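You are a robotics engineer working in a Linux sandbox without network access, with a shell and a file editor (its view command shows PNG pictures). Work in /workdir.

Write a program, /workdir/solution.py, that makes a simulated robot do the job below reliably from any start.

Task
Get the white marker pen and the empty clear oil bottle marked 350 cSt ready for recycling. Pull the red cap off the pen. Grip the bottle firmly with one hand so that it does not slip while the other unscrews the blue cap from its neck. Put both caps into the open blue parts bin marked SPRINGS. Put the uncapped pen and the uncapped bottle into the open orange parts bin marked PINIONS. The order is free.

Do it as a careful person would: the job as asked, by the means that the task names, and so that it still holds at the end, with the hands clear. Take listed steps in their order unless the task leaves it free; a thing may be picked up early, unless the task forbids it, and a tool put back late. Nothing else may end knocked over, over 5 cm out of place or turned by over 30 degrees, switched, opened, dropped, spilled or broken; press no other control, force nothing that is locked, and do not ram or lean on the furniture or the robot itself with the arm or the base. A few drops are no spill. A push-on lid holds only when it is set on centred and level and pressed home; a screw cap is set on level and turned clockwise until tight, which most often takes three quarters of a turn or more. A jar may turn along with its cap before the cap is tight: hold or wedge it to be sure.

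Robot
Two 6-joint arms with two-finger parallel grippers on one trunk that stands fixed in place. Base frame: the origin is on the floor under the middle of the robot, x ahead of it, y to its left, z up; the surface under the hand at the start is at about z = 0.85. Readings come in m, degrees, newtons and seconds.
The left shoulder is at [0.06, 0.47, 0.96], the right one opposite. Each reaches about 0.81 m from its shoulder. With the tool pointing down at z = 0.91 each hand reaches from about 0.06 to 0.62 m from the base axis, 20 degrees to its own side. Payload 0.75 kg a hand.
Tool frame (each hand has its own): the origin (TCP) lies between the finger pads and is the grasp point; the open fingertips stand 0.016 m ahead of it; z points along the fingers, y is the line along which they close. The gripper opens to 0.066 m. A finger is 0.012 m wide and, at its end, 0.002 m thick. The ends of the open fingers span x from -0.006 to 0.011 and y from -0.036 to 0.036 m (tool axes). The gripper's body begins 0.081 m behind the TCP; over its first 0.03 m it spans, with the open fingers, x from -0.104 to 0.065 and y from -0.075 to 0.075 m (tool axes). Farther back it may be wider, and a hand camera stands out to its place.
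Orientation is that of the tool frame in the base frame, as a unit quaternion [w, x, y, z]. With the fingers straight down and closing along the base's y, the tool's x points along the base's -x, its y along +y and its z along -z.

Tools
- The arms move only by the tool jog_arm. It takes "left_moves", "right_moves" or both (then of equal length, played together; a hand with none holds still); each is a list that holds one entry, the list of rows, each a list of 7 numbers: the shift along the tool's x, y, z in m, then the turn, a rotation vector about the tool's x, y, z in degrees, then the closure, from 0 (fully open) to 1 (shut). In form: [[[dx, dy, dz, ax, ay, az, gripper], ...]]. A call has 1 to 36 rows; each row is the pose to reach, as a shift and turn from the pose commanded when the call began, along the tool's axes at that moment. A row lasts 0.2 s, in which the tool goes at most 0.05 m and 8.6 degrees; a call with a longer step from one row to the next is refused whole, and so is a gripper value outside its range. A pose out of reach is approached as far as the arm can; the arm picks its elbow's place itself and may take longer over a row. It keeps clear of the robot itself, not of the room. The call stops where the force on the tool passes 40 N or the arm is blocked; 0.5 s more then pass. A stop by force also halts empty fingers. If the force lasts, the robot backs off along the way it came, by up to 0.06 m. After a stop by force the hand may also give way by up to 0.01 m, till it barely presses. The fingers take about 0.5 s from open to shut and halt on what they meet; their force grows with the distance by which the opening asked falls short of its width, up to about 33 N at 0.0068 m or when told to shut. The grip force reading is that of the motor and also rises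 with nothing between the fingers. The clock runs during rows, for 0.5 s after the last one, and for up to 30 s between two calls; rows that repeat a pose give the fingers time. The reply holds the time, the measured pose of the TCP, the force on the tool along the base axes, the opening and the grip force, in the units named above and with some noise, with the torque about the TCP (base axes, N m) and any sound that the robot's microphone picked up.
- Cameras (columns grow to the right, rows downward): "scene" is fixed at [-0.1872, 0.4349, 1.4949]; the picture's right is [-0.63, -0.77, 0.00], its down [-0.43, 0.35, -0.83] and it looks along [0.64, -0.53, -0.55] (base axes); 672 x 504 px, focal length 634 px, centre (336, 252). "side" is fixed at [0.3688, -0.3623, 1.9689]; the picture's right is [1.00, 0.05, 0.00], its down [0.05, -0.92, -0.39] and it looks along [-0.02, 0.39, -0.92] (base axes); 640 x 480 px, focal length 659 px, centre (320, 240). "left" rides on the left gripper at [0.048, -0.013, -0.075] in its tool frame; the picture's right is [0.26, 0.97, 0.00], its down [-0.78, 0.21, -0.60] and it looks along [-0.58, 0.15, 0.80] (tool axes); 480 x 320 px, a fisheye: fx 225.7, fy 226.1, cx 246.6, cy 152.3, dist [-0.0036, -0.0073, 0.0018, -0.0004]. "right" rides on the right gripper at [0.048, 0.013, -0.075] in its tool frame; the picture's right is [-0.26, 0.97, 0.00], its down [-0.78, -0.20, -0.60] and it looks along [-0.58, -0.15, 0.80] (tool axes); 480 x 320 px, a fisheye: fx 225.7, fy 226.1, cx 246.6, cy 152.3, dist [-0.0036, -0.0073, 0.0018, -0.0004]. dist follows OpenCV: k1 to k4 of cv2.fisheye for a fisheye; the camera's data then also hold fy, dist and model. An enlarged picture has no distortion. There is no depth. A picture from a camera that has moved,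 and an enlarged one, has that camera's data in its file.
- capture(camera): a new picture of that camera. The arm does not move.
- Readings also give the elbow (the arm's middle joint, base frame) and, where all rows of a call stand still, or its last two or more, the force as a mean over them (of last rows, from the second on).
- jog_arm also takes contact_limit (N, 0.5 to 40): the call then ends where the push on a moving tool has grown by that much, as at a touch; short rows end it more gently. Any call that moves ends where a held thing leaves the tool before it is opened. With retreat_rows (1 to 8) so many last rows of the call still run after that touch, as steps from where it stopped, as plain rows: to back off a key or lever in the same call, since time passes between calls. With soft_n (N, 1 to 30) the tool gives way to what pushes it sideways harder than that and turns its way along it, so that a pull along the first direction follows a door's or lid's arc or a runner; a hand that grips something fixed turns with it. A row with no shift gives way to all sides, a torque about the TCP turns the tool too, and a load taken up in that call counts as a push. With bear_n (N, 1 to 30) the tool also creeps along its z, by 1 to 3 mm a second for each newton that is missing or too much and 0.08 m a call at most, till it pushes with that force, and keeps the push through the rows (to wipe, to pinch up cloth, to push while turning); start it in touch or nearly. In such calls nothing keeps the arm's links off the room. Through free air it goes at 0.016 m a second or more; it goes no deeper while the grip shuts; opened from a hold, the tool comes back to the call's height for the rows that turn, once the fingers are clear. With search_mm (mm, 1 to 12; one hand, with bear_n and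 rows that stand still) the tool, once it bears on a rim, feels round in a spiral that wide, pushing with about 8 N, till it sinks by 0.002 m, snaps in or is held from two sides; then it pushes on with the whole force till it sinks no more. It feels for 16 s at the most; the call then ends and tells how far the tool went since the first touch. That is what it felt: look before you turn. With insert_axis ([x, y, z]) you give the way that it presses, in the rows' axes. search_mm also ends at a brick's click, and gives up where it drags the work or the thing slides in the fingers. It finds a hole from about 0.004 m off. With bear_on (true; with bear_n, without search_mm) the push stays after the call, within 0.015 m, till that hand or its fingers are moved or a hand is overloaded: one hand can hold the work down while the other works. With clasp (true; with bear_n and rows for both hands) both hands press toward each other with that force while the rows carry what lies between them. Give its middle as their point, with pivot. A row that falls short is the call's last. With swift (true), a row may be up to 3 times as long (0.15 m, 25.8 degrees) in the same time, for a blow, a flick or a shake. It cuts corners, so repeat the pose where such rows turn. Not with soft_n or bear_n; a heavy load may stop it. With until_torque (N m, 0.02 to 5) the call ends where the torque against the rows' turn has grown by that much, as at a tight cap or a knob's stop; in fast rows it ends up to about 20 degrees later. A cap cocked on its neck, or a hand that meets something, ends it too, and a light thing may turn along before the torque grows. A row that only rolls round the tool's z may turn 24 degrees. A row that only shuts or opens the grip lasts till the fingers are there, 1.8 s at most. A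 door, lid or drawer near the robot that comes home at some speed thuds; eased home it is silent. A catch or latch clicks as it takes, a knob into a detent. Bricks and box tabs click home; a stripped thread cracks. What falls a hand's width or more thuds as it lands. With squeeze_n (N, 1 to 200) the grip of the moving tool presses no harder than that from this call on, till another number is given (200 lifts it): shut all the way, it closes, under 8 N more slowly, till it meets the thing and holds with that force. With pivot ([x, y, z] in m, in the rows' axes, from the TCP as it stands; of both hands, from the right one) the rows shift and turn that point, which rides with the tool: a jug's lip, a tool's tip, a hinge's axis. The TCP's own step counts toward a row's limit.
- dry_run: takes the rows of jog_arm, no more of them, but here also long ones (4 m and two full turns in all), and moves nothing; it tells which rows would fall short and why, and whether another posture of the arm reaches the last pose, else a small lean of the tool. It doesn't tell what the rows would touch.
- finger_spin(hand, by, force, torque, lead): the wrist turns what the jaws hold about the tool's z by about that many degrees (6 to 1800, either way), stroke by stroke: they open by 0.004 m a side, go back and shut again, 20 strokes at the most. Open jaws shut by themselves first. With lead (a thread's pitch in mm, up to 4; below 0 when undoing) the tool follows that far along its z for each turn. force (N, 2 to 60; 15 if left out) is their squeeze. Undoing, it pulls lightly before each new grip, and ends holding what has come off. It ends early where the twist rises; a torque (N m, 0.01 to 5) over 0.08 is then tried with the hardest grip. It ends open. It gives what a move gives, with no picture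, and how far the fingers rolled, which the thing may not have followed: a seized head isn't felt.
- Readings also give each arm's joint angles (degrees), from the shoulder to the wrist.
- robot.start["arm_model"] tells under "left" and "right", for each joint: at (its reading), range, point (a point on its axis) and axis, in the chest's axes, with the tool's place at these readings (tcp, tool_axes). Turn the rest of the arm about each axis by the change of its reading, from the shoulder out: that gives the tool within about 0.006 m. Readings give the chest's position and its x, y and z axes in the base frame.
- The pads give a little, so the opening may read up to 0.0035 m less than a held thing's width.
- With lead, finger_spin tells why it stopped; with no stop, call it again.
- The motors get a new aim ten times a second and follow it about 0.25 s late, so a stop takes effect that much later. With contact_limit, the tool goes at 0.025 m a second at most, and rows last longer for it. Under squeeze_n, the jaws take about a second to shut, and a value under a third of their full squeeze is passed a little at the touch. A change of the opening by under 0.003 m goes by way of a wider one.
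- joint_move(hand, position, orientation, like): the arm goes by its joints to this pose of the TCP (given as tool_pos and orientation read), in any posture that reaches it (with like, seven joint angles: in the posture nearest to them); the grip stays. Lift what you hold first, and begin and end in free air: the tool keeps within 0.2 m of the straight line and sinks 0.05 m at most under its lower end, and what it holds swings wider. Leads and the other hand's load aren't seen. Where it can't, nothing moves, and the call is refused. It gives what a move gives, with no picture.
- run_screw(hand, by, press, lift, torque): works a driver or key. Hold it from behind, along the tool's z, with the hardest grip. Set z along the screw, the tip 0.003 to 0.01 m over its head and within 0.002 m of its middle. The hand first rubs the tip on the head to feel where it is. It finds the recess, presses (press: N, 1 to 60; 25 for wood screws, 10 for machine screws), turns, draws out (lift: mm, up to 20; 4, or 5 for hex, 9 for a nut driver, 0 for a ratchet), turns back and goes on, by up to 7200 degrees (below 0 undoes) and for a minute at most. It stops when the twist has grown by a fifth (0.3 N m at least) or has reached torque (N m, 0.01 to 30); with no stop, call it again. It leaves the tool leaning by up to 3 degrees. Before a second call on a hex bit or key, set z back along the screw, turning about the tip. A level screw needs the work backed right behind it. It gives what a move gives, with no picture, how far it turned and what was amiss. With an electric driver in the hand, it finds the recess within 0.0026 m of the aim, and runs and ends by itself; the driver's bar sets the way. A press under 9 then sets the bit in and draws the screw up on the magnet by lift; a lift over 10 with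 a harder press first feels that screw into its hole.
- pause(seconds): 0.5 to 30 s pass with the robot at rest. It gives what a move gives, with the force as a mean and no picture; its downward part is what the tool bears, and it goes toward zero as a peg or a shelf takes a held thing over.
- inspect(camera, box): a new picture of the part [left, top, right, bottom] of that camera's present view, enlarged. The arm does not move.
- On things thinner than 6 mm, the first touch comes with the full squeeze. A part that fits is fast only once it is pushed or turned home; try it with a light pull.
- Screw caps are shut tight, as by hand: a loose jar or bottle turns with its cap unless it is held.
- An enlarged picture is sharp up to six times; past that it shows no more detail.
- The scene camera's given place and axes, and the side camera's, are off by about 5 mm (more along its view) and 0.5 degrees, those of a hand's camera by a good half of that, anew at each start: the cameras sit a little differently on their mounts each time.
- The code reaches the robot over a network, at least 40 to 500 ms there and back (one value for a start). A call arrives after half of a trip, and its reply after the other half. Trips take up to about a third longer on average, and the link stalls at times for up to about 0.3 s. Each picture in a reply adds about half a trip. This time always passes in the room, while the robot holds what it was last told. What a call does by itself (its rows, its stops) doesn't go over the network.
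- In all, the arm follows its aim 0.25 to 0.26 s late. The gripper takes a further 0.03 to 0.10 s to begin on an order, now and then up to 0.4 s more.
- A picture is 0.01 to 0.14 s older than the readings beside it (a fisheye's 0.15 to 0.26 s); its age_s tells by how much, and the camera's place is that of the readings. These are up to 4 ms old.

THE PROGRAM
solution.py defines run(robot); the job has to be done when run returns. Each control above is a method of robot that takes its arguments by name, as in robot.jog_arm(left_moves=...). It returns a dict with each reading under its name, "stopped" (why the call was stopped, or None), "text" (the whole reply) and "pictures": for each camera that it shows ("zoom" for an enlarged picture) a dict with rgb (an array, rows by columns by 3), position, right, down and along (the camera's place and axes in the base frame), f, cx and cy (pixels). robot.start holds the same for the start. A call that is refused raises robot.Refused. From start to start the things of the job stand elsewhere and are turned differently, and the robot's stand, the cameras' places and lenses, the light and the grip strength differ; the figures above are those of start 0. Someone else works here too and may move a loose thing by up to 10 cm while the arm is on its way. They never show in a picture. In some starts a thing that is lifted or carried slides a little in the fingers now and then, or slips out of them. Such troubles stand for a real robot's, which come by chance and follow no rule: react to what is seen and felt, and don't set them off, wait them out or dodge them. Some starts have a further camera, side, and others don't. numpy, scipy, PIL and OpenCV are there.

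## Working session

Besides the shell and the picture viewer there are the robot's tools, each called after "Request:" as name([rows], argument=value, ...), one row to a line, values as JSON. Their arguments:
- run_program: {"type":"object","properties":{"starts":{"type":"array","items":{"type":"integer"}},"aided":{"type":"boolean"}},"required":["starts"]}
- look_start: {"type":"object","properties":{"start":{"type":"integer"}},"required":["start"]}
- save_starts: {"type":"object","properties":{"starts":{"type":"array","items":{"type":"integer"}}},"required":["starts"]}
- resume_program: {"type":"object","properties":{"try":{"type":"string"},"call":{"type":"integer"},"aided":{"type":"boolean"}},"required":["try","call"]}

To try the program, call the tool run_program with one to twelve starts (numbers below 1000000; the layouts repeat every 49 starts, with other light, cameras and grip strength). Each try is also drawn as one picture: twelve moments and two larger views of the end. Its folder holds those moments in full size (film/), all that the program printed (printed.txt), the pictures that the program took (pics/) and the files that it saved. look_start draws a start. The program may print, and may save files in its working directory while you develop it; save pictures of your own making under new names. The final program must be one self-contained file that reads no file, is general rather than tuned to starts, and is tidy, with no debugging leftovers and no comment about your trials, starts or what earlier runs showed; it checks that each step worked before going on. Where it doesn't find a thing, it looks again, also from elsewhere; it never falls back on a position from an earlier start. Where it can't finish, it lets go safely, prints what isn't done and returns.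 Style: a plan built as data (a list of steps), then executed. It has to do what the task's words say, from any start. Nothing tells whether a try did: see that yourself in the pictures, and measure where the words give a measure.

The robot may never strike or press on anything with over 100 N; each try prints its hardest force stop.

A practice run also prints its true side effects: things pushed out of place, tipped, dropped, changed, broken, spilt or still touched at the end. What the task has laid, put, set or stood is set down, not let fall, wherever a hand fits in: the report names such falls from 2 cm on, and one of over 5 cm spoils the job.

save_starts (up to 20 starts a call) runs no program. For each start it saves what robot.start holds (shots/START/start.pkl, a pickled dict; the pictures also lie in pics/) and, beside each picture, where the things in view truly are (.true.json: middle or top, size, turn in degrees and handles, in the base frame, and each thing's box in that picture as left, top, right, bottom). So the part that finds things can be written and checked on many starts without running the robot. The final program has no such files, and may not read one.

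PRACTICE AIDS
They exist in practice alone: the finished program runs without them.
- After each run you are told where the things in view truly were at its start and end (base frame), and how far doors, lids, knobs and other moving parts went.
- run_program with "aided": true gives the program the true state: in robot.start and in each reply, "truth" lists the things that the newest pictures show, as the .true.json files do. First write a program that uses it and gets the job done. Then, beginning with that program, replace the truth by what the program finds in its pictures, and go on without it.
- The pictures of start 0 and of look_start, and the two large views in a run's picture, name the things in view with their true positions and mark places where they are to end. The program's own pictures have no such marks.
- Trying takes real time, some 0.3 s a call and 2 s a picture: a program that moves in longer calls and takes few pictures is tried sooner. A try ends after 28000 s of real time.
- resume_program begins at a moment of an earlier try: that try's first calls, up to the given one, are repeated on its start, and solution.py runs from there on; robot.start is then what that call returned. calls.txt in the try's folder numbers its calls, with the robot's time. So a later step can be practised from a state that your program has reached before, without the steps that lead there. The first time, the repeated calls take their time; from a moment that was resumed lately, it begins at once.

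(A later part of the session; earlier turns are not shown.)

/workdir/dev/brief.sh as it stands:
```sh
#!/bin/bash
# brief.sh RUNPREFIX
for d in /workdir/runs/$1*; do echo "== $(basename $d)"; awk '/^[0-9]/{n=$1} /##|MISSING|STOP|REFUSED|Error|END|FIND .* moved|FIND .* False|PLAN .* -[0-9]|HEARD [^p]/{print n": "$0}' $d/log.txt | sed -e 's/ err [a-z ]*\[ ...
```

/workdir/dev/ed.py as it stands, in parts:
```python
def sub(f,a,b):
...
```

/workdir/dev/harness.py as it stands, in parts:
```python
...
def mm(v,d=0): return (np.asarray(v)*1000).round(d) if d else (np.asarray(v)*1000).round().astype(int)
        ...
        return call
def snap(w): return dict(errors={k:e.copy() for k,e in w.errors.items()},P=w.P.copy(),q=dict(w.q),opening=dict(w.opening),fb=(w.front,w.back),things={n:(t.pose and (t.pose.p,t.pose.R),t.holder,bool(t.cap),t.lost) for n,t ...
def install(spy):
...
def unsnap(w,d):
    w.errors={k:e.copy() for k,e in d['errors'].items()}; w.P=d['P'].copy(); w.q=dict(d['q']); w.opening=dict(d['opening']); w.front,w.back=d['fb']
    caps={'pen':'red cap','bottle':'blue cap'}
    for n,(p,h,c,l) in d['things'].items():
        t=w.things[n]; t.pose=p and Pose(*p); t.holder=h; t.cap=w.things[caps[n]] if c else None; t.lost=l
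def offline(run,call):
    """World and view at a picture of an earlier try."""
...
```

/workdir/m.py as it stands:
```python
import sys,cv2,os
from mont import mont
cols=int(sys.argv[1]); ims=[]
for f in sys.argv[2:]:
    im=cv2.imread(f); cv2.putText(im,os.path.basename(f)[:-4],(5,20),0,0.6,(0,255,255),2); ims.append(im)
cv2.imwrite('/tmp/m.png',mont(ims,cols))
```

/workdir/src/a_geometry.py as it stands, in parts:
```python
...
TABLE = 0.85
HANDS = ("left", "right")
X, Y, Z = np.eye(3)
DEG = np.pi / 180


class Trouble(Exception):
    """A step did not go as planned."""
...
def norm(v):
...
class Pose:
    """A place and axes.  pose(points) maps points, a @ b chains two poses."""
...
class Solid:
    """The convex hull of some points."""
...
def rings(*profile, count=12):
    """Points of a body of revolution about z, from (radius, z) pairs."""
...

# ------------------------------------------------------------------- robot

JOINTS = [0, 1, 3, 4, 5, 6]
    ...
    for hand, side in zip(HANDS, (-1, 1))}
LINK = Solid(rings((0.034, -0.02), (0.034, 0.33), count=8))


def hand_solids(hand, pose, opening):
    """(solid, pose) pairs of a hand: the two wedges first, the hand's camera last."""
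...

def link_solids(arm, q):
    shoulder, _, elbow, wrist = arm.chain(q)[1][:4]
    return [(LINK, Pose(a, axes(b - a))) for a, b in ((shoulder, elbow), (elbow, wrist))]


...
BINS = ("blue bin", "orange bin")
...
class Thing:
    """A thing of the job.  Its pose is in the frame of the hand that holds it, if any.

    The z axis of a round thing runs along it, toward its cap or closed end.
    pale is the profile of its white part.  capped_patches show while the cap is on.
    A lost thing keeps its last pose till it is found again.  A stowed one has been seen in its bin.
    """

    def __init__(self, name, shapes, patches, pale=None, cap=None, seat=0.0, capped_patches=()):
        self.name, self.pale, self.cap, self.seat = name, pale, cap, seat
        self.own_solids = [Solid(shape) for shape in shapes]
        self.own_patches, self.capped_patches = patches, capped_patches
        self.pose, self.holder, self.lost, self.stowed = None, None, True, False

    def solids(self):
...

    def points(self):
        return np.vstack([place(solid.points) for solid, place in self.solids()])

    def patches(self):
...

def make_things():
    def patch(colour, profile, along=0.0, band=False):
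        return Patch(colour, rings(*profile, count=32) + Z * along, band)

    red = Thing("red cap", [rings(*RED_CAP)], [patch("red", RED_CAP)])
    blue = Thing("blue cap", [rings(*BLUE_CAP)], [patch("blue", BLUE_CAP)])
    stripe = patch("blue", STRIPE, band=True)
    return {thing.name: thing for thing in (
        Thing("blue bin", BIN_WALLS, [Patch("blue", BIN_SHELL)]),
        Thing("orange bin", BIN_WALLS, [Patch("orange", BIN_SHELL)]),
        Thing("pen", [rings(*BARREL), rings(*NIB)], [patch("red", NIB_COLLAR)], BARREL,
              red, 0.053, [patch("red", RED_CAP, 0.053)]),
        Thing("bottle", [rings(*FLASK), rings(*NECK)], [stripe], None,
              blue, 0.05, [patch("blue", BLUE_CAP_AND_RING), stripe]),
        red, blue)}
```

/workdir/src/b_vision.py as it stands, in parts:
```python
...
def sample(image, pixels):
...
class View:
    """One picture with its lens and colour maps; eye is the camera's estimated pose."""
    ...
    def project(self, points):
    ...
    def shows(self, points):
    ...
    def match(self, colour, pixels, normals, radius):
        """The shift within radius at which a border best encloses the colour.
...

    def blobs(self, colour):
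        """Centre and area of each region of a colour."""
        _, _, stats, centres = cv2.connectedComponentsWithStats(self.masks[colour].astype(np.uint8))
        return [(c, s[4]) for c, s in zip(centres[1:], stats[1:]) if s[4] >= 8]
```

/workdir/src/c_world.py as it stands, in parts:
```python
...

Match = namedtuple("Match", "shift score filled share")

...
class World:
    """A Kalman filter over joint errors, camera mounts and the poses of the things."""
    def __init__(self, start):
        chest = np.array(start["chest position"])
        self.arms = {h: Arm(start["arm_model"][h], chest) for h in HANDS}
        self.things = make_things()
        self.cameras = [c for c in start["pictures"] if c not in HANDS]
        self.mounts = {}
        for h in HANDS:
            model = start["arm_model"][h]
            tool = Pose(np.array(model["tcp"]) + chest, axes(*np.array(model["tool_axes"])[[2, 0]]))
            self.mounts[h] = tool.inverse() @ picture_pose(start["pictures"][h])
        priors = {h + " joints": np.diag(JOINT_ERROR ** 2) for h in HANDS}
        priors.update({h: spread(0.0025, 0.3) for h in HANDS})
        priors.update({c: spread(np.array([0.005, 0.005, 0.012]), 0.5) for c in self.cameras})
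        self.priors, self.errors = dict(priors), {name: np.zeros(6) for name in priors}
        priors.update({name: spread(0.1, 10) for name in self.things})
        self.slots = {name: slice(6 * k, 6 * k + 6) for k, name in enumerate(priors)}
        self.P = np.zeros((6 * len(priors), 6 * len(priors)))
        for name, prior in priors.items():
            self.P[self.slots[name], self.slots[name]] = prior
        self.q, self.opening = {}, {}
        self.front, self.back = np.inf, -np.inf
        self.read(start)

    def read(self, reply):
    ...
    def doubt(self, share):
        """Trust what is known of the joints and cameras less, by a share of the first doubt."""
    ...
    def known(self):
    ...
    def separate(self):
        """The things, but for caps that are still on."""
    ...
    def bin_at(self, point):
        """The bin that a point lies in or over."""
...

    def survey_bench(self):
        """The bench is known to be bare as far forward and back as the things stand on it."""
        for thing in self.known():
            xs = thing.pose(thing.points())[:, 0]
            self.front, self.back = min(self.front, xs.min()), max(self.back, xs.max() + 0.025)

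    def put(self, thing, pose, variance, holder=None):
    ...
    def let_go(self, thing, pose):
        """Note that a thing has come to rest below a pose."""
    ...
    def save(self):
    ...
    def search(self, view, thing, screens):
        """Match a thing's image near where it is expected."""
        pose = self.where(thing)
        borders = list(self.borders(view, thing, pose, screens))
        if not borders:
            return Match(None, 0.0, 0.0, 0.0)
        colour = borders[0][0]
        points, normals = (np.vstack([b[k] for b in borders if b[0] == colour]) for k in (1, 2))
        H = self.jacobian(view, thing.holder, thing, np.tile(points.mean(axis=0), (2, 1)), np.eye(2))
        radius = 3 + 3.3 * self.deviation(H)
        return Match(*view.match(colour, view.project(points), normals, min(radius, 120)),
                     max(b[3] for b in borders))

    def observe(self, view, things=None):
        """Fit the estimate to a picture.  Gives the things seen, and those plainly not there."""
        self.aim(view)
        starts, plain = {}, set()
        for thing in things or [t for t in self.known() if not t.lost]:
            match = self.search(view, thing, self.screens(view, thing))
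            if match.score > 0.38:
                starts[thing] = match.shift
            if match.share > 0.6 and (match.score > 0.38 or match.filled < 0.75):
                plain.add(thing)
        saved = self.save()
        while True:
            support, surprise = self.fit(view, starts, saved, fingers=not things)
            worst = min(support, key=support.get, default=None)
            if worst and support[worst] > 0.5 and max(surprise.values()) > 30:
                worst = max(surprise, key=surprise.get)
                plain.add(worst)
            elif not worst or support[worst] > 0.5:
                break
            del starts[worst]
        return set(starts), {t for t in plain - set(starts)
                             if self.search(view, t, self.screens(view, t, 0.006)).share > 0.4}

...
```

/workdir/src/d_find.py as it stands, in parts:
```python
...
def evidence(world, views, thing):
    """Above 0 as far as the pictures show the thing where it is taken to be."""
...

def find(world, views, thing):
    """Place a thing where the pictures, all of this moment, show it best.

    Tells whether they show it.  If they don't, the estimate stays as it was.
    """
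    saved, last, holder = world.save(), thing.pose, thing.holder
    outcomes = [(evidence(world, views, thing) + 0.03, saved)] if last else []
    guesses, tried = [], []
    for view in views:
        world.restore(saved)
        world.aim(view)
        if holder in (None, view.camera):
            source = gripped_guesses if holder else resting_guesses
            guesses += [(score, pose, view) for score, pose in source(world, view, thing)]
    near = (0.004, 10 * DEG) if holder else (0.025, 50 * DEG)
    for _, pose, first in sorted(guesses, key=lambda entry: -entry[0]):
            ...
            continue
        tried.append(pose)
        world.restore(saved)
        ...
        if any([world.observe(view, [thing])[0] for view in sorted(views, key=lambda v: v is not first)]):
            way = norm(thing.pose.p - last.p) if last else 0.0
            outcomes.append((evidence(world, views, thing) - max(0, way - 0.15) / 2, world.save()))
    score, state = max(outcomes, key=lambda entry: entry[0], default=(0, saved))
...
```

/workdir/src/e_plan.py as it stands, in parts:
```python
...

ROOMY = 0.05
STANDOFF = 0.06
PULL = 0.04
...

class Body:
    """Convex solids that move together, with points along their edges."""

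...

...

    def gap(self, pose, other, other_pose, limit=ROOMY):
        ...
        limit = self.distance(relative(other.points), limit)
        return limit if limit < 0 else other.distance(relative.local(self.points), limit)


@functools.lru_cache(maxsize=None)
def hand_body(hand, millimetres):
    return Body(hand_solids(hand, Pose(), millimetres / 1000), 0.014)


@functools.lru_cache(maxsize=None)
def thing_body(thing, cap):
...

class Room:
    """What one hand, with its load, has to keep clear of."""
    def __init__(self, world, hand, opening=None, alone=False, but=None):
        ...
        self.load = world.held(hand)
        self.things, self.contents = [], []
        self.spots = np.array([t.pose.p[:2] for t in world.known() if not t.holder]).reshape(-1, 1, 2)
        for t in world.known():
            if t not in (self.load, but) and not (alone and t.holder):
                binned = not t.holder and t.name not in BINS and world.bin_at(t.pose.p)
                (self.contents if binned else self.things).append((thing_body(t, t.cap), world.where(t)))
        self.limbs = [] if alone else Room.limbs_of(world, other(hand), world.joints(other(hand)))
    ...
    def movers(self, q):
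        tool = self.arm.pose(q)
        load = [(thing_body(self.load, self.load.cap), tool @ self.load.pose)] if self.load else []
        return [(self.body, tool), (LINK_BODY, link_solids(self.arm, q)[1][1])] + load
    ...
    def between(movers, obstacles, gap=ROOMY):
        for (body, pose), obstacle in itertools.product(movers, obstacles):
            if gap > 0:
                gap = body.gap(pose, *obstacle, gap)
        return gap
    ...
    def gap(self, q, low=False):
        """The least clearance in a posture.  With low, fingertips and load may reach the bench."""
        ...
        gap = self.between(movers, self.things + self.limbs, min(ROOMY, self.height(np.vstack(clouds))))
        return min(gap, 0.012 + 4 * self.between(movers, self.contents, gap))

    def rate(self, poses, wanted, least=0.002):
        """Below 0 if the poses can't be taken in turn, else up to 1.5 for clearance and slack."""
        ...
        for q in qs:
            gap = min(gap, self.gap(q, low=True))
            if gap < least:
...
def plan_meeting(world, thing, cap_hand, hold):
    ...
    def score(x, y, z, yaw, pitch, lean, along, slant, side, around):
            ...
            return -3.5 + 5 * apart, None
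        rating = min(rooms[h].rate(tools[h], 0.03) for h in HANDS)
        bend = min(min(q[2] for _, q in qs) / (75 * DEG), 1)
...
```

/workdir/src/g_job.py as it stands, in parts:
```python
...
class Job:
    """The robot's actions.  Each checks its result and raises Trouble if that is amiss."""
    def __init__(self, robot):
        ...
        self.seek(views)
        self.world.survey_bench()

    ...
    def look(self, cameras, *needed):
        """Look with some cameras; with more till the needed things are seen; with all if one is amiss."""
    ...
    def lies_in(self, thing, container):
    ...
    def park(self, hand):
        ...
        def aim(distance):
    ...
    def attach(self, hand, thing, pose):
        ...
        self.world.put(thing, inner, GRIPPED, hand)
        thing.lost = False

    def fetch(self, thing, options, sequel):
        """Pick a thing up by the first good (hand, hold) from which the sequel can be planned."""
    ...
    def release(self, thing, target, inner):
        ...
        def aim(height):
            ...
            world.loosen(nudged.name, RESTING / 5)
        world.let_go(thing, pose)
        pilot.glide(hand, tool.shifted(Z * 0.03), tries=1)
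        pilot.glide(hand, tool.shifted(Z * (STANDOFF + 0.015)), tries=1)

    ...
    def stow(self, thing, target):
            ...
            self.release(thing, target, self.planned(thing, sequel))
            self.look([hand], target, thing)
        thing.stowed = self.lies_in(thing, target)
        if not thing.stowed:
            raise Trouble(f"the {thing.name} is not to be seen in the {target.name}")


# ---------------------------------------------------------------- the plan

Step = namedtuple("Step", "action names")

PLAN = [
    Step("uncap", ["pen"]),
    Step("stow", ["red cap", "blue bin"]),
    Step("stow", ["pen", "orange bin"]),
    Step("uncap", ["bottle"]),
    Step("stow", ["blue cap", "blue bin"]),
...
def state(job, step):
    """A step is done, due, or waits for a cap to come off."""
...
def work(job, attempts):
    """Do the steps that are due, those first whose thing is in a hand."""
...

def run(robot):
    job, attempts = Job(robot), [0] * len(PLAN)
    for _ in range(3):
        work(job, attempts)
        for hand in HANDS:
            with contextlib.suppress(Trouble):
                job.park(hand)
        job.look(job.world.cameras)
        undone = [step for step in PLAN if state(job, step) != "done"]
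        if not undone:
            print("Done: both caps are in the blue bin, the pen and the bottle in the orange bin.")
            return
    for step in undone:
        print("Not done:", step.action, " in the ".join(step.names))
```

```bash
cd /workdir; dev/brief.sh 019 150
```

```text
== 019_start10
90: 90 uncap>pull>shove L4 p[334 -51 917] F[-4  2  0] w33.3 R4 p[ 348 -114  992] F[-1 -2  0] w24.1 STOP stopped in row 4 (left hand): the force on the
110:    seen red cap[-3 -1  0],blue bin[ 5 -1  0] MISSING blue cap
113:    FIND blue cap True 3s at [596 207 863] z[1. 0. 0.] ev 0.26 moved [304 372   0] 
113: ## stow blue cap: the blue cap is not to be seen in the blue bin
120:    seen orange bin,red cap,blue bin MISSING blue cap
122:    FIND blue cap True 4s at [596 207 863] z[1. 0. 0.] ev 0.14 moved [0 0 0] 
132:    seen orange bin,red cap,blue bin,bottle MISSING blue cap
135:    FIND blue cap True 4s at [597 207 863] z[1. 0. 0.] ev 0.13 moved [0 0 0] 
135:    PLAN pick right blue cap -3.38 0s
144: ## stow blue cap: the left hand did not get the blue cap
148:    PLAN pick right blue cap -3.38 0s
151:    seen  MISSING blue cap
154:    FIND blue cap False 3s at [599 207 862] z[ 1. -0.  0.] ev -0.02 moved [0 0 0] 
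154: ## stow blue cap: the blue cap is not where it was
158:    FIND blue cap False 2s at [599 207 862] z[ 1. -0.  0.] ev -0.03 moved [0 0 0] 
163:    FIND blue cap True 3s at [599 207 862] z[ 1. -0.  0.] ev 0.12 moved [0 0 0] 
163:    PLAN pick right blue cap -3.38 0s
173: ## stow blue cap: the left hand did not get the blue cap
177:    PLAN pick right blue cap -3.38 0s
180:    seen  MISSING blue cap
183:    FIND blue cap False 3s at [599 207 863] z[ 1. -0.  0.] ev -0.05 moved [0 0 0] 
183: ## stow blue cap: the blue cap is not where it was
187:    FIND blue cap False 2s at [599 207 863] z[ 1. -0.  0.] ev -0.05 moved [0 0 0] 
192:    FIND blue cap True 3s at [600 247 863] z[-1.  -0.1  0. ] ev 0.15 moved [ 1 40  0] 
192:    PLAN pick right blue cap -3.38 0s
192:    PLAN release blue cap blue bin -0.58 0s
201: ## stow blue cap: the left hand did not get the blue cap
206:    seen orange bin,red cap,blue bin,bottle MISSING blue cap
209:    FIND blue cap True 5s at [601 250 862] z[-1.  -0.2  0. ] ev 0.15 moved [0 3 0] 
213: ## Not done: stow blue cap in the blue bin
213: END real 1055s cpu 94 {'capture': 257, 'jog_arm': 693} {'left': [0.1, 1.14, 0.45, 0.18, 0.26, 0.13], 'right': [0.13, 1.13, 0.55, 0.18, 0.26, 0.24
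== 019_start11
110:    seen blue cap,blue bin MISSING red cap
113:    seen blue bin,bottle MISSING red cap
113:    FIND red cap True 2s at [ 312 -164  862] z[-0.9  0.4  0. ] ev 0.33 moved [-16 -48  -1] 
131: ## Done: both caps are in the blue bin, the pen and the bottle in the orange bin.
131: END real 686s cpu 42 {'capture': 133, 'jog_arm': 501} {'left': [0.12, 1.0, 0.48, 0.22, 0.2, 0.15], 'right': [0.09, 1.04, 0.58, 0.17, 0.25, 0.21]}
== 019_start12
116:    seen orange bin,pen,blue bin MISSING blue cap
118:    FIND blue cap True 6s at [ 350 -172  863] z[-0.1  0.2  1. ] ev 0.22 moved [0 0 0] 
135:    seen orange bin,pen,blue bin,bottle,red cap MISSING blue cap
137:    FIND blue cap True 4s at [ 350 -172  863] z[-0.1  0.2  1. ] ev 0.08 moved [0 0 0] 
137: ## Done: both caps are in the blue bin, the pen and the bottle in the orange bin.
137: END real 907s cpu 55 {'capture': 184, 'jog_arm': 656} {'left': [0.13, 1.07, 0.5, 0.19, 0.21, 0.16], 'right': [0.13, 1.29, 0.44, 0.11, 0.18, 0.13]
== 019_start16
2:    PLAN pick left pen -3.38 0s
27:    seen pen MISSING bottle
30:    FIND bottle True 7s at [486 103 905] z[-0. -0.  1.] ev 0.37 moved [0 0 0] 
116:    seen orange bin,red cap,pen,blue bin MISSING blue cap
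119:    FIND blue cap True 6s at [ 350 -137  862] z[0.  0.1 1. ] ev 0.20 moved [0 0 0] 
133:    seen orange bin,red cap,blue bin,bottle[ 2  0 -3] MISSING blue cap
136:    FIND blue cap True 4s at [ 601 -212  863] z[-1.  0. -0.] ev 0.22 moved [251 -74   1] 
143:    seen  MISSING blue cap
146:    FIND blue cap True 3s at [ 636 -214  863] z[ 0. -1. -0.] ev 0.09 moved [35 -3 -1] 
146: ## stow blue cap: the blue cap is not where it was
148:    PLAN pick right blue cap -1.94 0s
148:    PLAN pick left blue cap -3.38 0s
148: ## stow blue cap: neither hand can get at the blue cap
150:    PLAN pick left blue cap -3.38 0s
152:    seen  MISSING blue cap
155:    FIND blue cap True 3s at [ 350 -138  861] z[ 0. -0.  1.] ev 0.18 moved [-286   76   -2] 
155: ## stow blue cap: the blue cap is not where it was
158:    seen orange bin,pen,blue bin,bottle,red cap MISSING blue cap
161:    FIND blue cap True 2s at [ 602 -211  863] z[-1.  -0.1 -0. ] ev 0.19 moved [252 -74   2] 
166:    seen  MISSING blue cap
169:    FIND blue cap True 2s at [ 602 -212  863] z[-1. -0. -0.] ev 0.09 moved [0 0 0] 
171:    seen  MISSING blue cap
174:    FIND blue cap True 4s at [ 636 -212  863] z[ 0.1 -1.  -0. ] ev 0.13 moved [35 -1  0] 
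174: ## stow blue cap: the blue cap is not where it was
177:    PLAN pick left blue cap -3.38 0s
179:    seen  MISSING blue cap
182:    FIND blue cap True 4s at [ 600 -203  863] z[1.  0.1 0. ] ev 0.14 moved [-37   9   0] 
182: ## stow blue cap: the blue cap is not where it was
185: ## Not done: stow blue cap in the blue bin
185: END real 987s cpu 103 {'capture': 253, 'jog_arm': 622} {'left': [0.14, 1.05, 0.43, 0.17, 0.22, 0.13], 'right': [0.06, 1.03, 0.42, 0.18, 0.22, 0.2
== 019_start4
131:    seen orange bin,pen,blue bin,bottle,red cap MISSING blue cap
133:    FIND blue cap True 4s at [335 -57 861] z[-0.  0.  1.] ev 0.06 moved [0 0 0] 
133: ## Done: both caps are in the blue bin, the pen and the bottle in the orange bin.
133: END real 727s cpu 45 {'capture': 137, 'jog_arm': 531} {'left': [0.1, 0.98, 0.49, 0.23, 0.27, 0.18], 'right': [0.12, 1.17, 0.5, 0.18, 0.21, 0.21]}
== 019_start5
130: ## Done: both caps are in the blue bin, the pen and the bottle in the orange bin.
130: END real 654s cpu 43 {'capture': 118, 'jog_arm': 487} {'left': [0.11, 1.16, 0.38, 0.21, 0.18, 0.21], 'right': [0.13, 1.09, 0.55, 0.15, 0.25, 0.2]
== 019_start6
2:    PLAN pick left pen -3.38 0s
2:    PLAN pick left pen -3.38 0s
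2:    PLAN pick right pen -3.38 0s
119:    FIND blue cap True 5s at [657 217 861] z[-1.   0.1 -0. ] ev 0.30 moved [267 330  -1] 
119: ## stow blue cap: the blue cap is not to be seen in the blue bin
136:    PLAN pick right blue cap -3.38 0s
146: ## stow blue cap: the left hand did not get the blue cap
150:    PLAN pick right blue cap -3.38 0s
150:    PLAN release blue cap blue bin -0.58 1s
160: ## stow blue cap: the left hand did not get the blue cap
164:    PLAN pick right blue cap -3.38 0s
164:    PLAN release blue cap blue bin -0.54 1s
176: 176 stow>fetch>take>shut>jaws L3 p[645 212 869] F[-11   6  -1] w0.0 STOP stopped in row 1 (left hand): the force on the tool passed its limit at 
176: ## stow blue cap: a move was stopped: stopped in row 1 (left hand): the force on the tool passed its limit at 40 N (the readings are from after t
180:    PLAN pick right blue cap -3.38 0s
188: 188 stow>fetch>take>glide L3 p[645 228 877] F[1 1 2] w53.2 STOP stopped in row 3 (left hand): the force on the tool passed its limit at 40 N (the
188: ## stow blue cap: a move was stopped: stopped in row 3 (left hand): the force on the tool passed its limit at 40 N (the readings are from after t
191:    PLAN pick right blue cap -3.38 0s
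201: ## stow blue cap: the left hand did not get the blue cap
211: ## Not done: stow blue cap in the blue bin
211: END real 1015s cpu 65 {'capture': 185, 'jog_arm': 758} {'left': [0.24, 1.27, 0.53, 0.24, 0.23, 0.2], 'right': [0.15, 1.08, 0.34, 0.23, 0.26, 0.21
== 019_start8
112:    seen blue cap[ 1 -2 -1],blue bin MISSING red cap tool[ 0  0 -2]
115:    FIND red cap True 1s at [411 -50 862] z[-0.1  1.  -0. ] ev 0.43 moved [38  3  0] 
121:    seen blue cap,orange bin,blue bin,red cap MISSING pen
123:    FIND pen True 2s at [353 341 862] z[-0.2 -1.   0. ] ev 0.25 moved [47 46 -3] 
146: ## stow pen: the left hand did not get the pen
161: ## stow pen: the left hand did not get the pen
176: ## stow pen: the left hand did not get the pen
191: ## stow pen: the left hand did not get the pen
206: ## stow pen: the left hand did not get the pen
215: ## Not done: stow pen in the orange bin
215: END real 948s cpu 82 {'capture': 235, 'jog_arm': 617} {'left': [0.14, 0.93, 0.46, 0.18, 0.2, 0.1], 'right': [0.09, 1.23, 0.46, 0.21, 0.22, 0.24]}
```

```bash
cd /workdir && cat > dev/seg.sh <<'E'
#!/bin/bash
# seg.sh RUN FROM TO
awk -v a=$2 -v b=$3 '/^[0-9]/{n=$1} n>=a&&n<=b' /workdir/runs/$1*/log.txt | sed -e 's/^\([0-9]*\) \(uncap\|stow\)>/\1 /' | if [ -z "$4" ]; then sed -e 's/ err [a-z ]*\[[^]]*\]//g'; else python3 -c "
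import sys,re
for l in sys.stdin: print(re.sub(r' err (?!$4)[a-z ]*\[[^]]*\]','',l.rstrip()))"; fi | sed -e 's/\[ */[/g; s/  */ /g' | cut -c1-170
E
chmod +x dev/seg.sh; dev/seg.sh 019_start10 74 112 "blue cap"; o=runs/019_start10/ov; python3 m.py 3 $o/110_right.jpg $o/151_left.jpg runs/019_start8/ov/121_side.jpg runs/019_start6/ov/116_right.jpg runs/019_start16/ov/133_side.jpg runs/019_start8/ov/14[0-3]_left.jpg
```

```text
74 take>confirm>look right
 seen blue bin,bottle
75 take>glide R3 p[344 -91 964] F[3 1 7] w51.7 t120
76 take>glide R3 p[342 -86 956] F[2 0 6] w51.7 t121
77 take>shut>jaws R3 p[342 -86 956] F[5 4 7] w24.1 t123
78 unscrew>shove L3 p[336 -69 924] F[9 -18 7] w34.7 R3 p[339 -84 951] F[6 9 2] w24.1 t124
79 unscrew>shove R22 p[339 -85 951] F[2 6 1] w24.1 t129
80 unscrew>shove L3 p[338 -68 923] F[-14 15 -2] w34.7 R3 p[342 -86 951] F[6 4 4] w24.1 t130
81 unscrew>jaws R3 p[342 -86 950] F[3 3 2] w52.4 t132
82 unscrew R22 p[341 -87 950] F[-4 -4 0] w52.4 t137
83 unscrew R3 p[341 -86 950] F[-2 -2 0] w52.4 t138
84 unscrew>confirm>look right
 seen blue bin,bottle[-2 0 0]
85 unscrew>glide R3 p[342 -90 956] F[14 13 0] w52.4 t140
86 unscrew>shut>jaws R3 p[342 -90 956] F[14 12 0] w24.1 t141
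87 unscrew>shove L3 p[336 -68 925] F[10 -17 8] w34.7 R3 p[339 -89 956] F[5 10 -7] w24.1 t143
88 unscrew>shove R22 p[341 -90 957] F[9 9 -1] w24.1 t148
89 pull>shove L4 p[335 -59 924] F[9 -23 22] w34.7 R4 p[346 -113 988] F[0 1 -9] w24.1 t149
90 pull>shove L4 p[334 -51 917] F[-4 2 0] w33.3 R4 p[348 -114 992] F[-1 -2 0] w24.1 STOP stopped in row 4 (left hand): the force on the tool passed its limit at 40 N (the
91 check_load>look left
 seen blue bin,bottle[-8 0 -5] tool[0 1 -2] err blue cap[-11 0 2]
92 check_load>look right
 seen blue cap,blue bin tool[1 -2 -3] err blue cap[-13 -2 0]
93 locate>look scene
 seen blue cap,orange bin,red cap,blue bin err blue cap[-11 -4 2]
94 locate>look side
 seen orange bin,pen,blue bin err blue cap[-11 -4 2]
 PLAN release blue cap blue bin 8.34 1s
95 release>make_way>travel L6 p[439 15 978] F[2 0 -8] w33.3 t155
96 release>travel R22 p[308 -149 991] F[12 10 0] w24.1 t161
97 release>travel R13 p[293 -158 943] F[-10 -11 -5] w24.1 t164
98 release>check>confirm>look right
 seen red cap,blue bin tool[-2 2 2] err blue cap[-12 -5 3]
99 release>glide R3 p[294 -161 914] F[2 2 6] w24.1 t166
 off [-2 2 0] 0.2deg
100 release>check>confirm>look right
 seen red cap,blue bin err blue cap[-12 -3 3]
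101 release>glide R3 p[295 -164 885] F[1 1 15] w24.1 t167
102 release>glide R3 p[296 -163 885] F[-10 -10 8] w24.1 t169
103 release>glide R3 p[296 -162 884] F[1 0 18] w24.1 t170
 off [1 2 3] 0.8deg
104 release>check>confirm>look right
 seen red cap,blue bin tool[-1 -2 -1] err blue cap[-14 -5 3]
105 release>glide R3 p[301 -159 884] F[-10 -14 24] w24.1 t172
 TRUE red cap at [291 -170 862] 167.0 90
 TRUE bin at [293 -166 875] 87.0
106 release>glide R3 p[303 -158 883] F[9 6 34] w24.5 t173
 off [6 4 13] 2.1deg
107 release>jaws R3 p[298 -162 870] F[4 3 16] w33.7 t174
 TRUE bin at [300 -171 875] 87.0
108 release>glide R4 p[296 -164 894] F[-1 0 -10] w33.3 t176
 TRUE red cap at [286 -176 862] 178.0 90
 TRUE blue cap at [303 -173 867] -92.0 90
 off [-1 -2 -5] 1.0deg
109 release>glide R4 p[298 -165 942] F[-1 0 -10] w33.3 t177
 off [0 -3 -4] 0.3deg
110 look right
 seen red cap[-3 -1 0],blue bin[5 -1 0] MISSING blue cap
111 look scene
 seen orange bin,red cap[3 1 0],blue bin[3 1 0]
112 look side
 seen orange bin,pen,blue bin[ WARN:0@0.027] global loadsave.cpp:275 findDecoder imread_('runs/019_start8/ov/121_side.jpg'): can't open/read file: check file path/integrity
[ WARN:0@0.031] global loadsave.cpp:275 findDecoder imread_('runs/019_start16/ov/133_side.jpg'): can't open/read file: check file path/integrity
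Traceback (most recent call last):
  File "/workdir/m.py", line 6, in <module>
    cv2.imwrite('/tmp/m.png',mont(ims,cols))
                             ~~~~^^^^^^^^^^
  File "/workdir/mont.py", line 3, in mont
    h=max(i.shape[0] for i in ims); w=max(i.shape[1] for i in ims)
  File "/workdir/mont.py", line 3, in <genexpr>
    h=max(i.shape[0] for i in ims); w=max(i.shape[1] for i in ims)
          ^^^^^^^
AttributeError: 'NoneType' object has no attribute 'shape'
```

View /tmp/m.png

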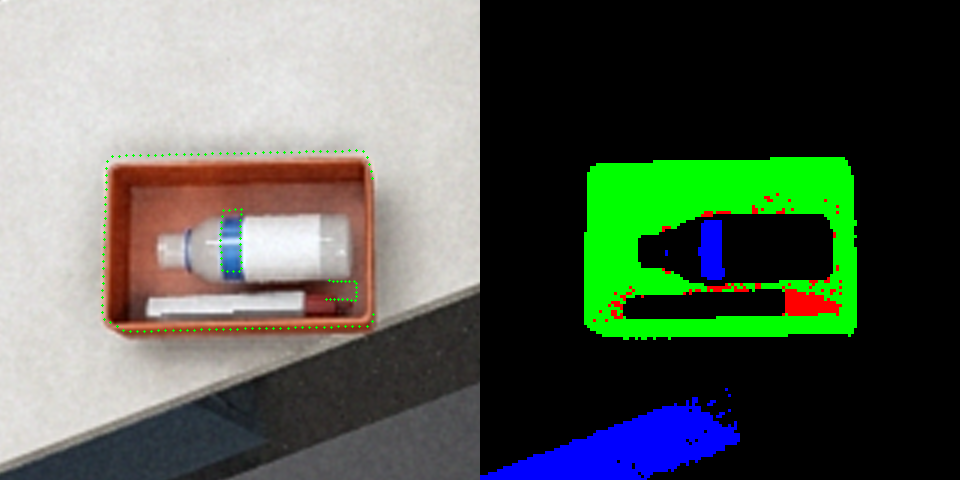

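```bash
cd /workdir && o=runs/019_start10/ov; python3 m.py 3 $o/091_left.jpg $o/092_right.jpg $o/100_right.jpg $o/104_right.jpg $o/110_right.jpg $o/151_left.jpg && python3 -c "
import cv2; im=cv2.imread('/tmp/m.png'); cv2.imwrite('/tmp/m.png',cv2.resize(im,None,fx=.75,fy=.75,interpolation=cv2.INTER_AREA))"; dev/seg.sh 019_start6 100 117 "blue cap"
```

```text
100 locate>look side
 seen orange bin,blue cap,pen,blue bin,red cap err blue cap[-1 -2 3]
 PLAN release blue cap blue bin 8.24 1s
101 release>make_way>travel L4 p[412 145 986] F[4 -2 -6] w34.7 t166
102 release>travel R22 p[368 -38 1008] F[0 0 -9] w24.1 t172
103 release>travel R19 p[394 -112 946] F[-4 -4 3] w24.1 t176
104 release>check>confirm>look right
 seen blue bin tool[4 -1 2] err blue cap[-1 -4 5]
105 release>glide R3 p[388 -114 913] F[3 2 6] w24.1 t178
 off [1 1 2] 0.5deg
106 release>check>confirm>look right
 seen blue bin err blue cap[-1 -5 4]
107 release>glide R3 p[388 -116 884] F[-8 -5 8] w24.1 t179
108 release>glide R3 p[389 -115 884] F[-11 -13 8] w24.1 t180
109 release>glide R3 p[389 -115 884] F[8 5 16] w24.1 t182
 off [3 0 4] 0.7deg
110 release>check>confirm>look right
 seen red cap,blue bin tool[-1 -1 -2] err blue cap[-2 -6 2]
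111 release>glide R3 p[391 -110 883] F[8 4 26] w24.1 t183
 TRUE red cap at [384 -118 862] 8.0 90
 TRUE bin at [399 -119 875] -81.0
112 release>glide R3 p[391 -110 883] F[6 2 25] w24.1 t184
 off [3 3 14] 1.9deg
113 release>jaws R3 p[389 -110 884] F[-7 -6 -2] w33.1 t187
 TRUE red cap at [380 -118 863] 11.0 90
114 release>glide R4 p[384 -115 892] F[-1 1 -9] w33.1 t188
 TRUE red cap at [377 -121 863] -161.0 90
 TRUE bin at [403 -119 875] -81.0
 TRUE blue cap at [387 -99 867] -72.0 89
 off [-4 -2 -7] 2.1deg
115 release>glide R4 p[381 -119 934] F[-1 0 -9] w33.1 t190
 off [-7 -6 -10] 2.1deg
116 look right
 seen red cap[-4 1 0],blue bin[7 4 0]
117 look scene
 seen orange bin,red cap[1 2 0],pen,blue bin
```

View /tmp/m.png

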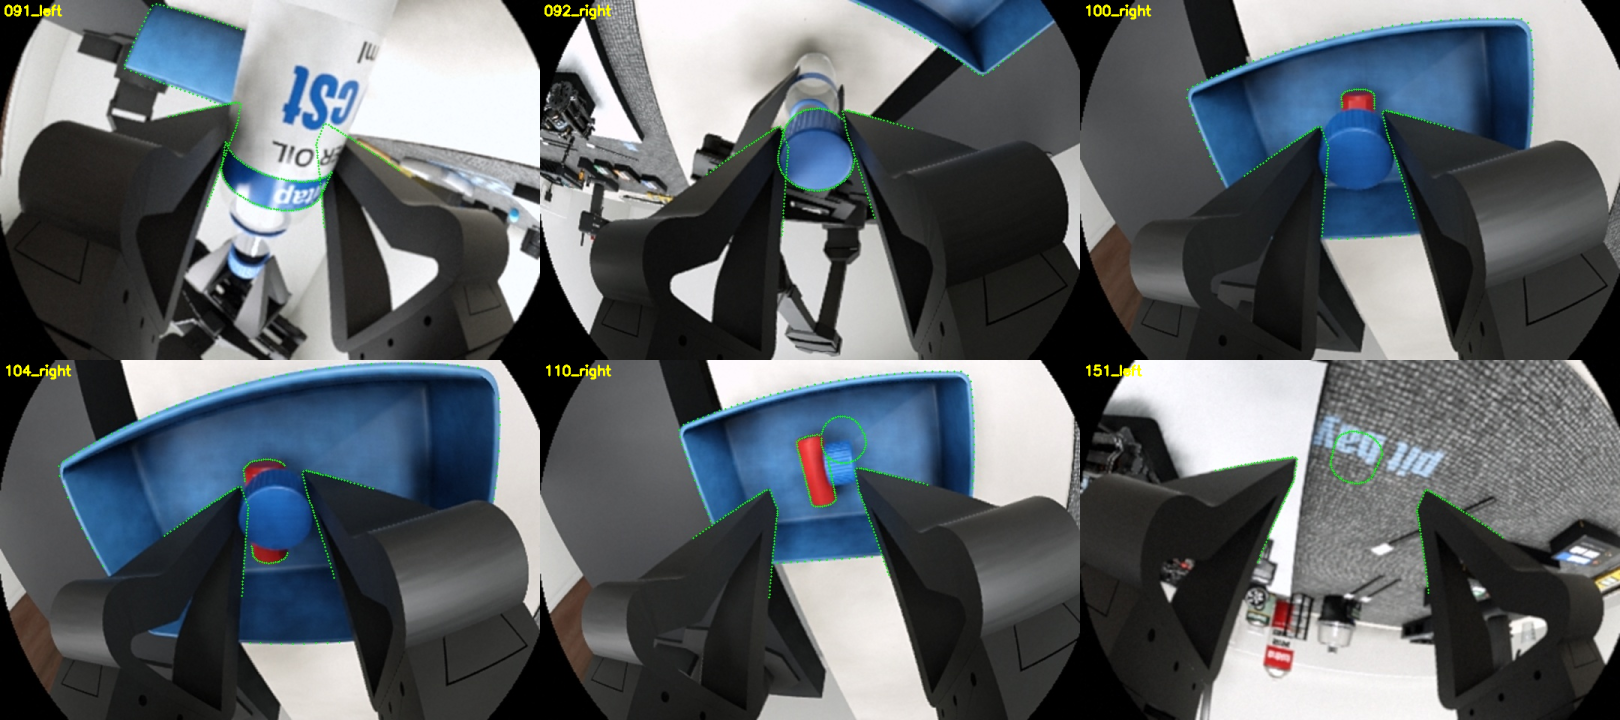

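```bash
cd /workdir/dev && export OMP_NUM_THREADS=1 && python3 - <<'E'
from ed import *
# move Body to geometry
s=open('/workdir/src/e_plan.py').read()
i=s.index('class Body:'); j=s.index('@functools.lru_cache(maxsize=None)\ndef hand_body')
body=s[i:j]; s=s[:i]+s[j:]
i=s.index('@functools.lru_cache(maxsize=None)\ndef hand_body'); j=s.index('class Room:')
s=s[:i]+s[j:]; s=s.replace('ROOMY = 0.05\n','')
open('/workdir/src/e_plan.py','w').write(s)
body=body.replace('return limit if limit < 0 else','return limit if limit < -DEEP else')
sub('a_geometry.py','''# ------------------------------------------------------------------- robot
''',body+'''# ------------------------------------------------------------------- robot
''')
sub('a_geometry.py','DEG = np.pi / 180\n','DEG = np.pi / 180\nROOMY, DEEP = 0.05, 0.005  # Gaps wider and overlaps deeper than these are not measured further.\n')
sub('a_geometry.py','''def link_solids(arm, q):''','''@functools.lru_cache(maxsize=None)
def hand_body(hand, millimetres):
    return Body(hand_solids(hand, Pose(), millimetres / 1000), 0.014)


def link_solids(arm, q):''')
sub('a_geometry.py','''LINK = Solid(rings((0.034, -0.02), (0.034, 0.33), count=8))
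''','''LINK = Solid(rings((0.034, -0.02), (0.034, 0.33), count=8))
LINK_BODY = Body([(LINK, Pose())], 0.05)
''')
sub('a_geometry.py','''def make_things():''','''@functools.lru_cache(maxsize=None)
def thing_body(thing, capped):
    return Body(thing.solids()[:None if capped else len(thing.own_solids)], 0.008)


def make_things():''')
sub('a_geometry.py','''    def points(self):''','''    def body(self):
        return thing_body(self, bool(self.cap))

    def points(self):''')
sub('e_plan.py','thing_body(t, t.cap)','t.body()'); sub('e_plan.py','thing_body(self.load, self.load.cap)','self.load.body()')
sub('e_plan.py','            if gap > 0:\n','            if gap > -DEEP:\n')
sub('e_plan.py','def rate(self, poses, wanted, least=0.002):','def rate(self, poses, wanted, least=0.002, low=True):')
sub('e_plan.py','gap = min(gap, self.gap(q, low=True))','gap = min(gap, self.gap(q, low))')
sub('e_plan.py','rooms[h].rate(tools[h], 0.03) for h in HANDS','rooms[h].rate(tools[h], 0.03, 0.008, low=False) for h in HANDS')
sub('e_plan.py','''        return min(gap, 0.012 + 4 * self.between(movers, self.contents, gap))''','''        return min(gap, self.allowance + 2 * self.between(movers, self.contents, ROOMY))''')
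sub('e_plan.py','''        self.things, self.contents = [], []
''','''        self.things, self.contents = [], []
        self.allowance = 0.007 if self.load and self.load.seat else 0.0  # Long things may touch what is in a bin.
''')
# clutter
sub('c_world.py','''    def survey_bench(self):
        """The bench is known to be bare as far forward and back as the things stand on it."""
        for thing in self.known():
            xs = thing.pose(thing.points())[:, 0]
            self.front, self.back = min(self.front, xs.min()), max(self.back, xs.max() + 0.025)
''','''    def survey_bench(self, views):
        """The bench is bare as far forward and back as the things stand.  All else in view is clutter."""
        self.backgrounds = [view for view in views if view.camera in self.cameras]
        for thing in self.known():
            points = thing.pose(thing.points())
            self.front, self.back = min(self.front, points[:, 0].min()), max(self.back, points[:, 0].max() + 0.025)
            for view in self.backgrounds:
                self.aim(view)
                view.blank(points)
''')
sub('c_world.py','        self.front, self.back = np.inf, -np.inf\n','        self.front, self.back, self.backgrounds = np.inf, -np.inf, []\n')
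sub('g_job.py','self.world.survey_bench()','self.world.survey_bench(views)')
sub('b_vision.py','''    def blobs(self''','''    def blank(self, points):
        """Wipe the colours from the image of some points' hull."""
        hull = cv2.convexHull(self.project(points).round().astype(np.int32))
        for mask in self.masks.values():
            cv2.fillConvexPoly(mask, hull, 0)
            cv2.polylines(mask, [hull], True, 0, 7)

    def blobs(self''')
sub('c_world.py','''            if match.share > 0.6 and (match.score > 0.38 or match.filled < 0.75):''','''            if match.share > 0.6 and match.colour != "contour" and (match.score > 0.38 or match.filled < 0.75):''')
sub('c_world.py','"shift score filled share"','"shift score filled share colour"')
sub('c_world.py','Match(None, 0.0, 0.0, 0.0)','Match(None, 0.0, 0.0, 0.0, None)')
sub('c_world.py','max(b[3] for b in borders))','max(b[3] for b in borders), colour)')
sub('d_find.py','''def find(world''','''def unlikelihood(world, thing, last):
    """What speaks against a resting thing's new place: a long way, an overlap, or clutter that was there before."""
    pose, patch = thing.pose, thing.patches()[0]
    total = 0.8 * max(0, norm(pose.p - last.p) - 0.12) if last else 0.0
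    if thing.name in BINS:
        return total
    total += 0.15 * (thing.stowed and not world.bin_at(pose.p))
    total += 0.3 * any(thing.body().gap(pose, t.body(), t.pose) < -DEEP
                       for t in world.known() if t is not thing and not (t.holder or t.lost))
    middle = pose(patch.points.mean(axis=0))
    inner = middle + np.outer([0.2, 0.5, 0.8], pose(patch.points) - middle).reshape(-1, 3)
    if last and middle[2] < TABLE + 0.03:
        for view in world.backgrounds:
            world.aim(view)
            if view.shows(middle):
                total += min(0.3, sample(view.masks[patch.colour], view.project(inner)).mean())
    return total


def find(world''')
sub('d_find.py','''            way = norm(thing.pose.p - last.p) if last else 0.0
            outcomes.append((evidence(world, views, thing) - max(0, way - 0.15) / 2, world.save()))''','''            against = 0.03 if holder else unlikelihood(world, thing, last)
            outcomes.append((evidence(world, views, thing) - against, world.save()))''')
# stow
between('g_job.py','''            self.look([hand], target, thing)''','''

# ---------------------------------------------------------------- the plan''','''            self.look([hand], target, thing)
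        thing.stowed = self.lies_in(thing, target)
        if not thing.stowed:
            raise Trouble(f"the {thing.name} is not in the {target.name}")
''')
sub('g_job.py','''        world.let_go(thing, pose)
        pilot.glide''','''        world.let_go(thing, pose)
        thing.stowed = bool(target)
        pilot.glide''')
sub('g_job.py','''        thing.lost = False

    def fetch''','''        thing.lost = thing.stowed = False

    def fetch''')
sub('a_geometry.py','A stowed one has been seen in its bin.','A stowed one has been laid or seen in its bin.')
between('g_job.py','def run(robot):',None,'''def run(robot):
    job, attempts = Job(robot), [0] * len(PLAN)
    for _ in range(3):
        work(job, attempts)
        for hand in HANDS:
            with contextlib.suppress(Trouble):
                job.park(hand)
        job.look(job.world.cameras, *job.world.separate())
        undone = [step for step in PLAN if state(job, step) != "done"]
        if not undone:
            print("Done: both caps are in the blue bin, the pen and the bottle in the orange bin.")
            break
    for step in undone:
        print("Not done:", step.action, " in the ".join(step.names))
    for thing in job.world.separate():
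        if thing.stowed and thing.lost:
            print(f"The {thing.name} was laid in its bin, but the last pictures do not show it.")
''')
s=open('harness.py').read()
s=s.replace("t.holder,bool(t.cap),t.lost)","t.holder,bool(t.cap),t.lost+2*t.stowed)").replace("t.lost=l\n","t.lost=bool(l%2); t.stowed=l>1\n")
s+='''
def survey(run,call):
    """World before the finds after a call, with the views of that look."""
    import glob
    start,ev=pickle.load(open(glob.glob(f'/workdir/runs/{run}*/events.pkl')[0],'rb')); w=World(start)
    see=[e for e in ev if e[0]=='see']; first=[e for e in see if e[1]>0][0]; unsnap(w,first[4]); w.survey_bench([View(c,p) for c,p in start['pictures'].items()])
    es=[]
    for e in see[::-1]:
        if e[1]==call-len(es) and e[2] not in [x[2] for x in es]: es.insert(0,e)
    unsnap(w,es[0][4]); views=[]
    for e in es: views.append(w.view(e[2],e[3])); w.observe(views[-1])
    return w,views
'''
open('harness.py','w').write(s)
E
cd .. && python3 build.py && cd dev && cat > t19.py <<'E'
from harness import *
import harness
U=main.unlikelihood
def u(w,t,l):
    r=U(w,t,l); print('    ',mm(t.pose.p),t.pose.R[:,2].round(1),f'ev {evidence(w,views,t):.2f} against {r:.2f}'); return r
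if os.environ.get('V'): main.unlikelihood=u
for spec in sys.argv[1:]:
    run,call,name,*st=spec.split(':'); w,views=survey(run,int(call)); t=w.things[name]; t.stowed|=bool(st); w.doubt(.01); t0=time.time(); e0=evidence(w,views,t) if t.pose else 0
    r=find(w,views,t); print(spec,len(views),r,mm(t.pose.p),t.pose.R[:,2].round(1),f'ev {e0:.2f} -> {evidence(w,views,t):.2f} {time.time()-t0:.0f}s')
E
V=1 python3 t19.py "019_start10:113:blue cap" "019_start6:119:blue cap" "019_start16:136:blue cap" 019_start8:123:pen "019_start11:113:red cap"
```

```text
     [596 207 863] [1. 0. 0.] ev 0.26 against 0.89
     [596 207 863] [-1. -0. -0.] ev 0.26 against 0.89
     [621 440 863] [-1. -0. -0.] ev 0.12 against 0.76
     [621 440 863] [1. 0. 0.] ev 0.15 against 0.76
     [ 589 -148  863] [ 0.2 -1.  -0. ] ev 0.11 against 0.47
     [ 593 -175  863] [-0.2  1.  -0. ] ev 0.04 against 0.44
     [ 590 -147  863] [ 1. -0.  0.] ev 0.05 against 0.44
     [597 209 858] [-0.  0.  1.] ev 0.11 against 0.89
019_start10:113:blue cap 4 False [ 292 -165  863] [ 0.1 -0.1  1. ] ev -0.45 -> -0.45 4s
     [655 215 863] [-1.   0.1 -0. ] ev 0.30 against 0.84
     [656 215 863] [ 1.  -0.1  0. ] ev 0.30 against 0.84
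     [656 253 863] [1. 0. 0.] ev 0.26 against 0.87
     [656 253 863] [-1. -0. -0.] ev 0.27 against 0.87
     [657 216 863] [-0.2  1.  -0. ] ev 0.16 against 0.84
     [657 253 863] [-0.3 -1.  -0. ] ev 0.15 against 0.87
     [656 253 863] [0. 1. 0.] ev 0.15 against 0.87
     [657 215 863] [ 0.2 -1.   0. ] ev 0.16 against 0.84
     [656 217 858] [0. 0. 1.] ev 0.14 against 0.84
     [680 452 863] [ 0.9 -0.4  0. ] ev 0.07 against 0.71
019_start6:119:blue cap 4 False [ 390 -113  862] [ 0.  -0.1  1. ] ev -0.30 -> -0.30 4s
     [ 350 -138  861] [0. 0. 1.] ev 0.05 against 0.00
     [590 273 863] [1.  0.3 0. ] ev -0.01 against 0.36
     [589 273 863] [-1.  -0.2 -0. ] ev -0.02 against 0.31
     [ 601 -212  863] [-1.  0. -0.] ev 0.22 against 0.41
     [625 478 863] [-1.  -0.3 -0. ] ev 0.08 against 0.44
019_start16:136:blue cap 4 True [ 350 -137  862] [0.  0.1 1. ] ev 0.06 -> 0.06 2s
     [387 297 862] [-1. -0.  0.] ev 0.14 against 0.30
     [316 323 861] [ 0.8 -0.6 -0. ] ev 0.13 against 0.00
     [353 341 862] [-0.2 -1.   0. ] ev 0.25 against 0.00
     [331 262 861] [ 0.5  0.9 -0. ] ev 0.02 against 0.00
019_start8:123:pen 4 True [353 341 862] [-0.2 -1.   0. ] ev 0.16 -> 0.25 2s
     [ 312 -164  862] [-0.9  0.4  0. ] ev 0.33 against 0.00
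     [ 312 -164  862] [ 0.9 -0.4 -0. ] ev 0.33 against 0.00
     [ 301 -174  861] [-0.1  1.  -0. ] ev 0.02 against 0.00
     [412 127 875] [ 0. -0.  1.] ev 0.11 against 0.11
     [ 311 -184  862] [-0.8 -0.6 -0. ] ev -0.11 against 0.00
019_start11:113:red cap 4 True [ 312 -164  862] [-0.9  0.4  0. ] ev -0.33 -> 0.33 1s
```

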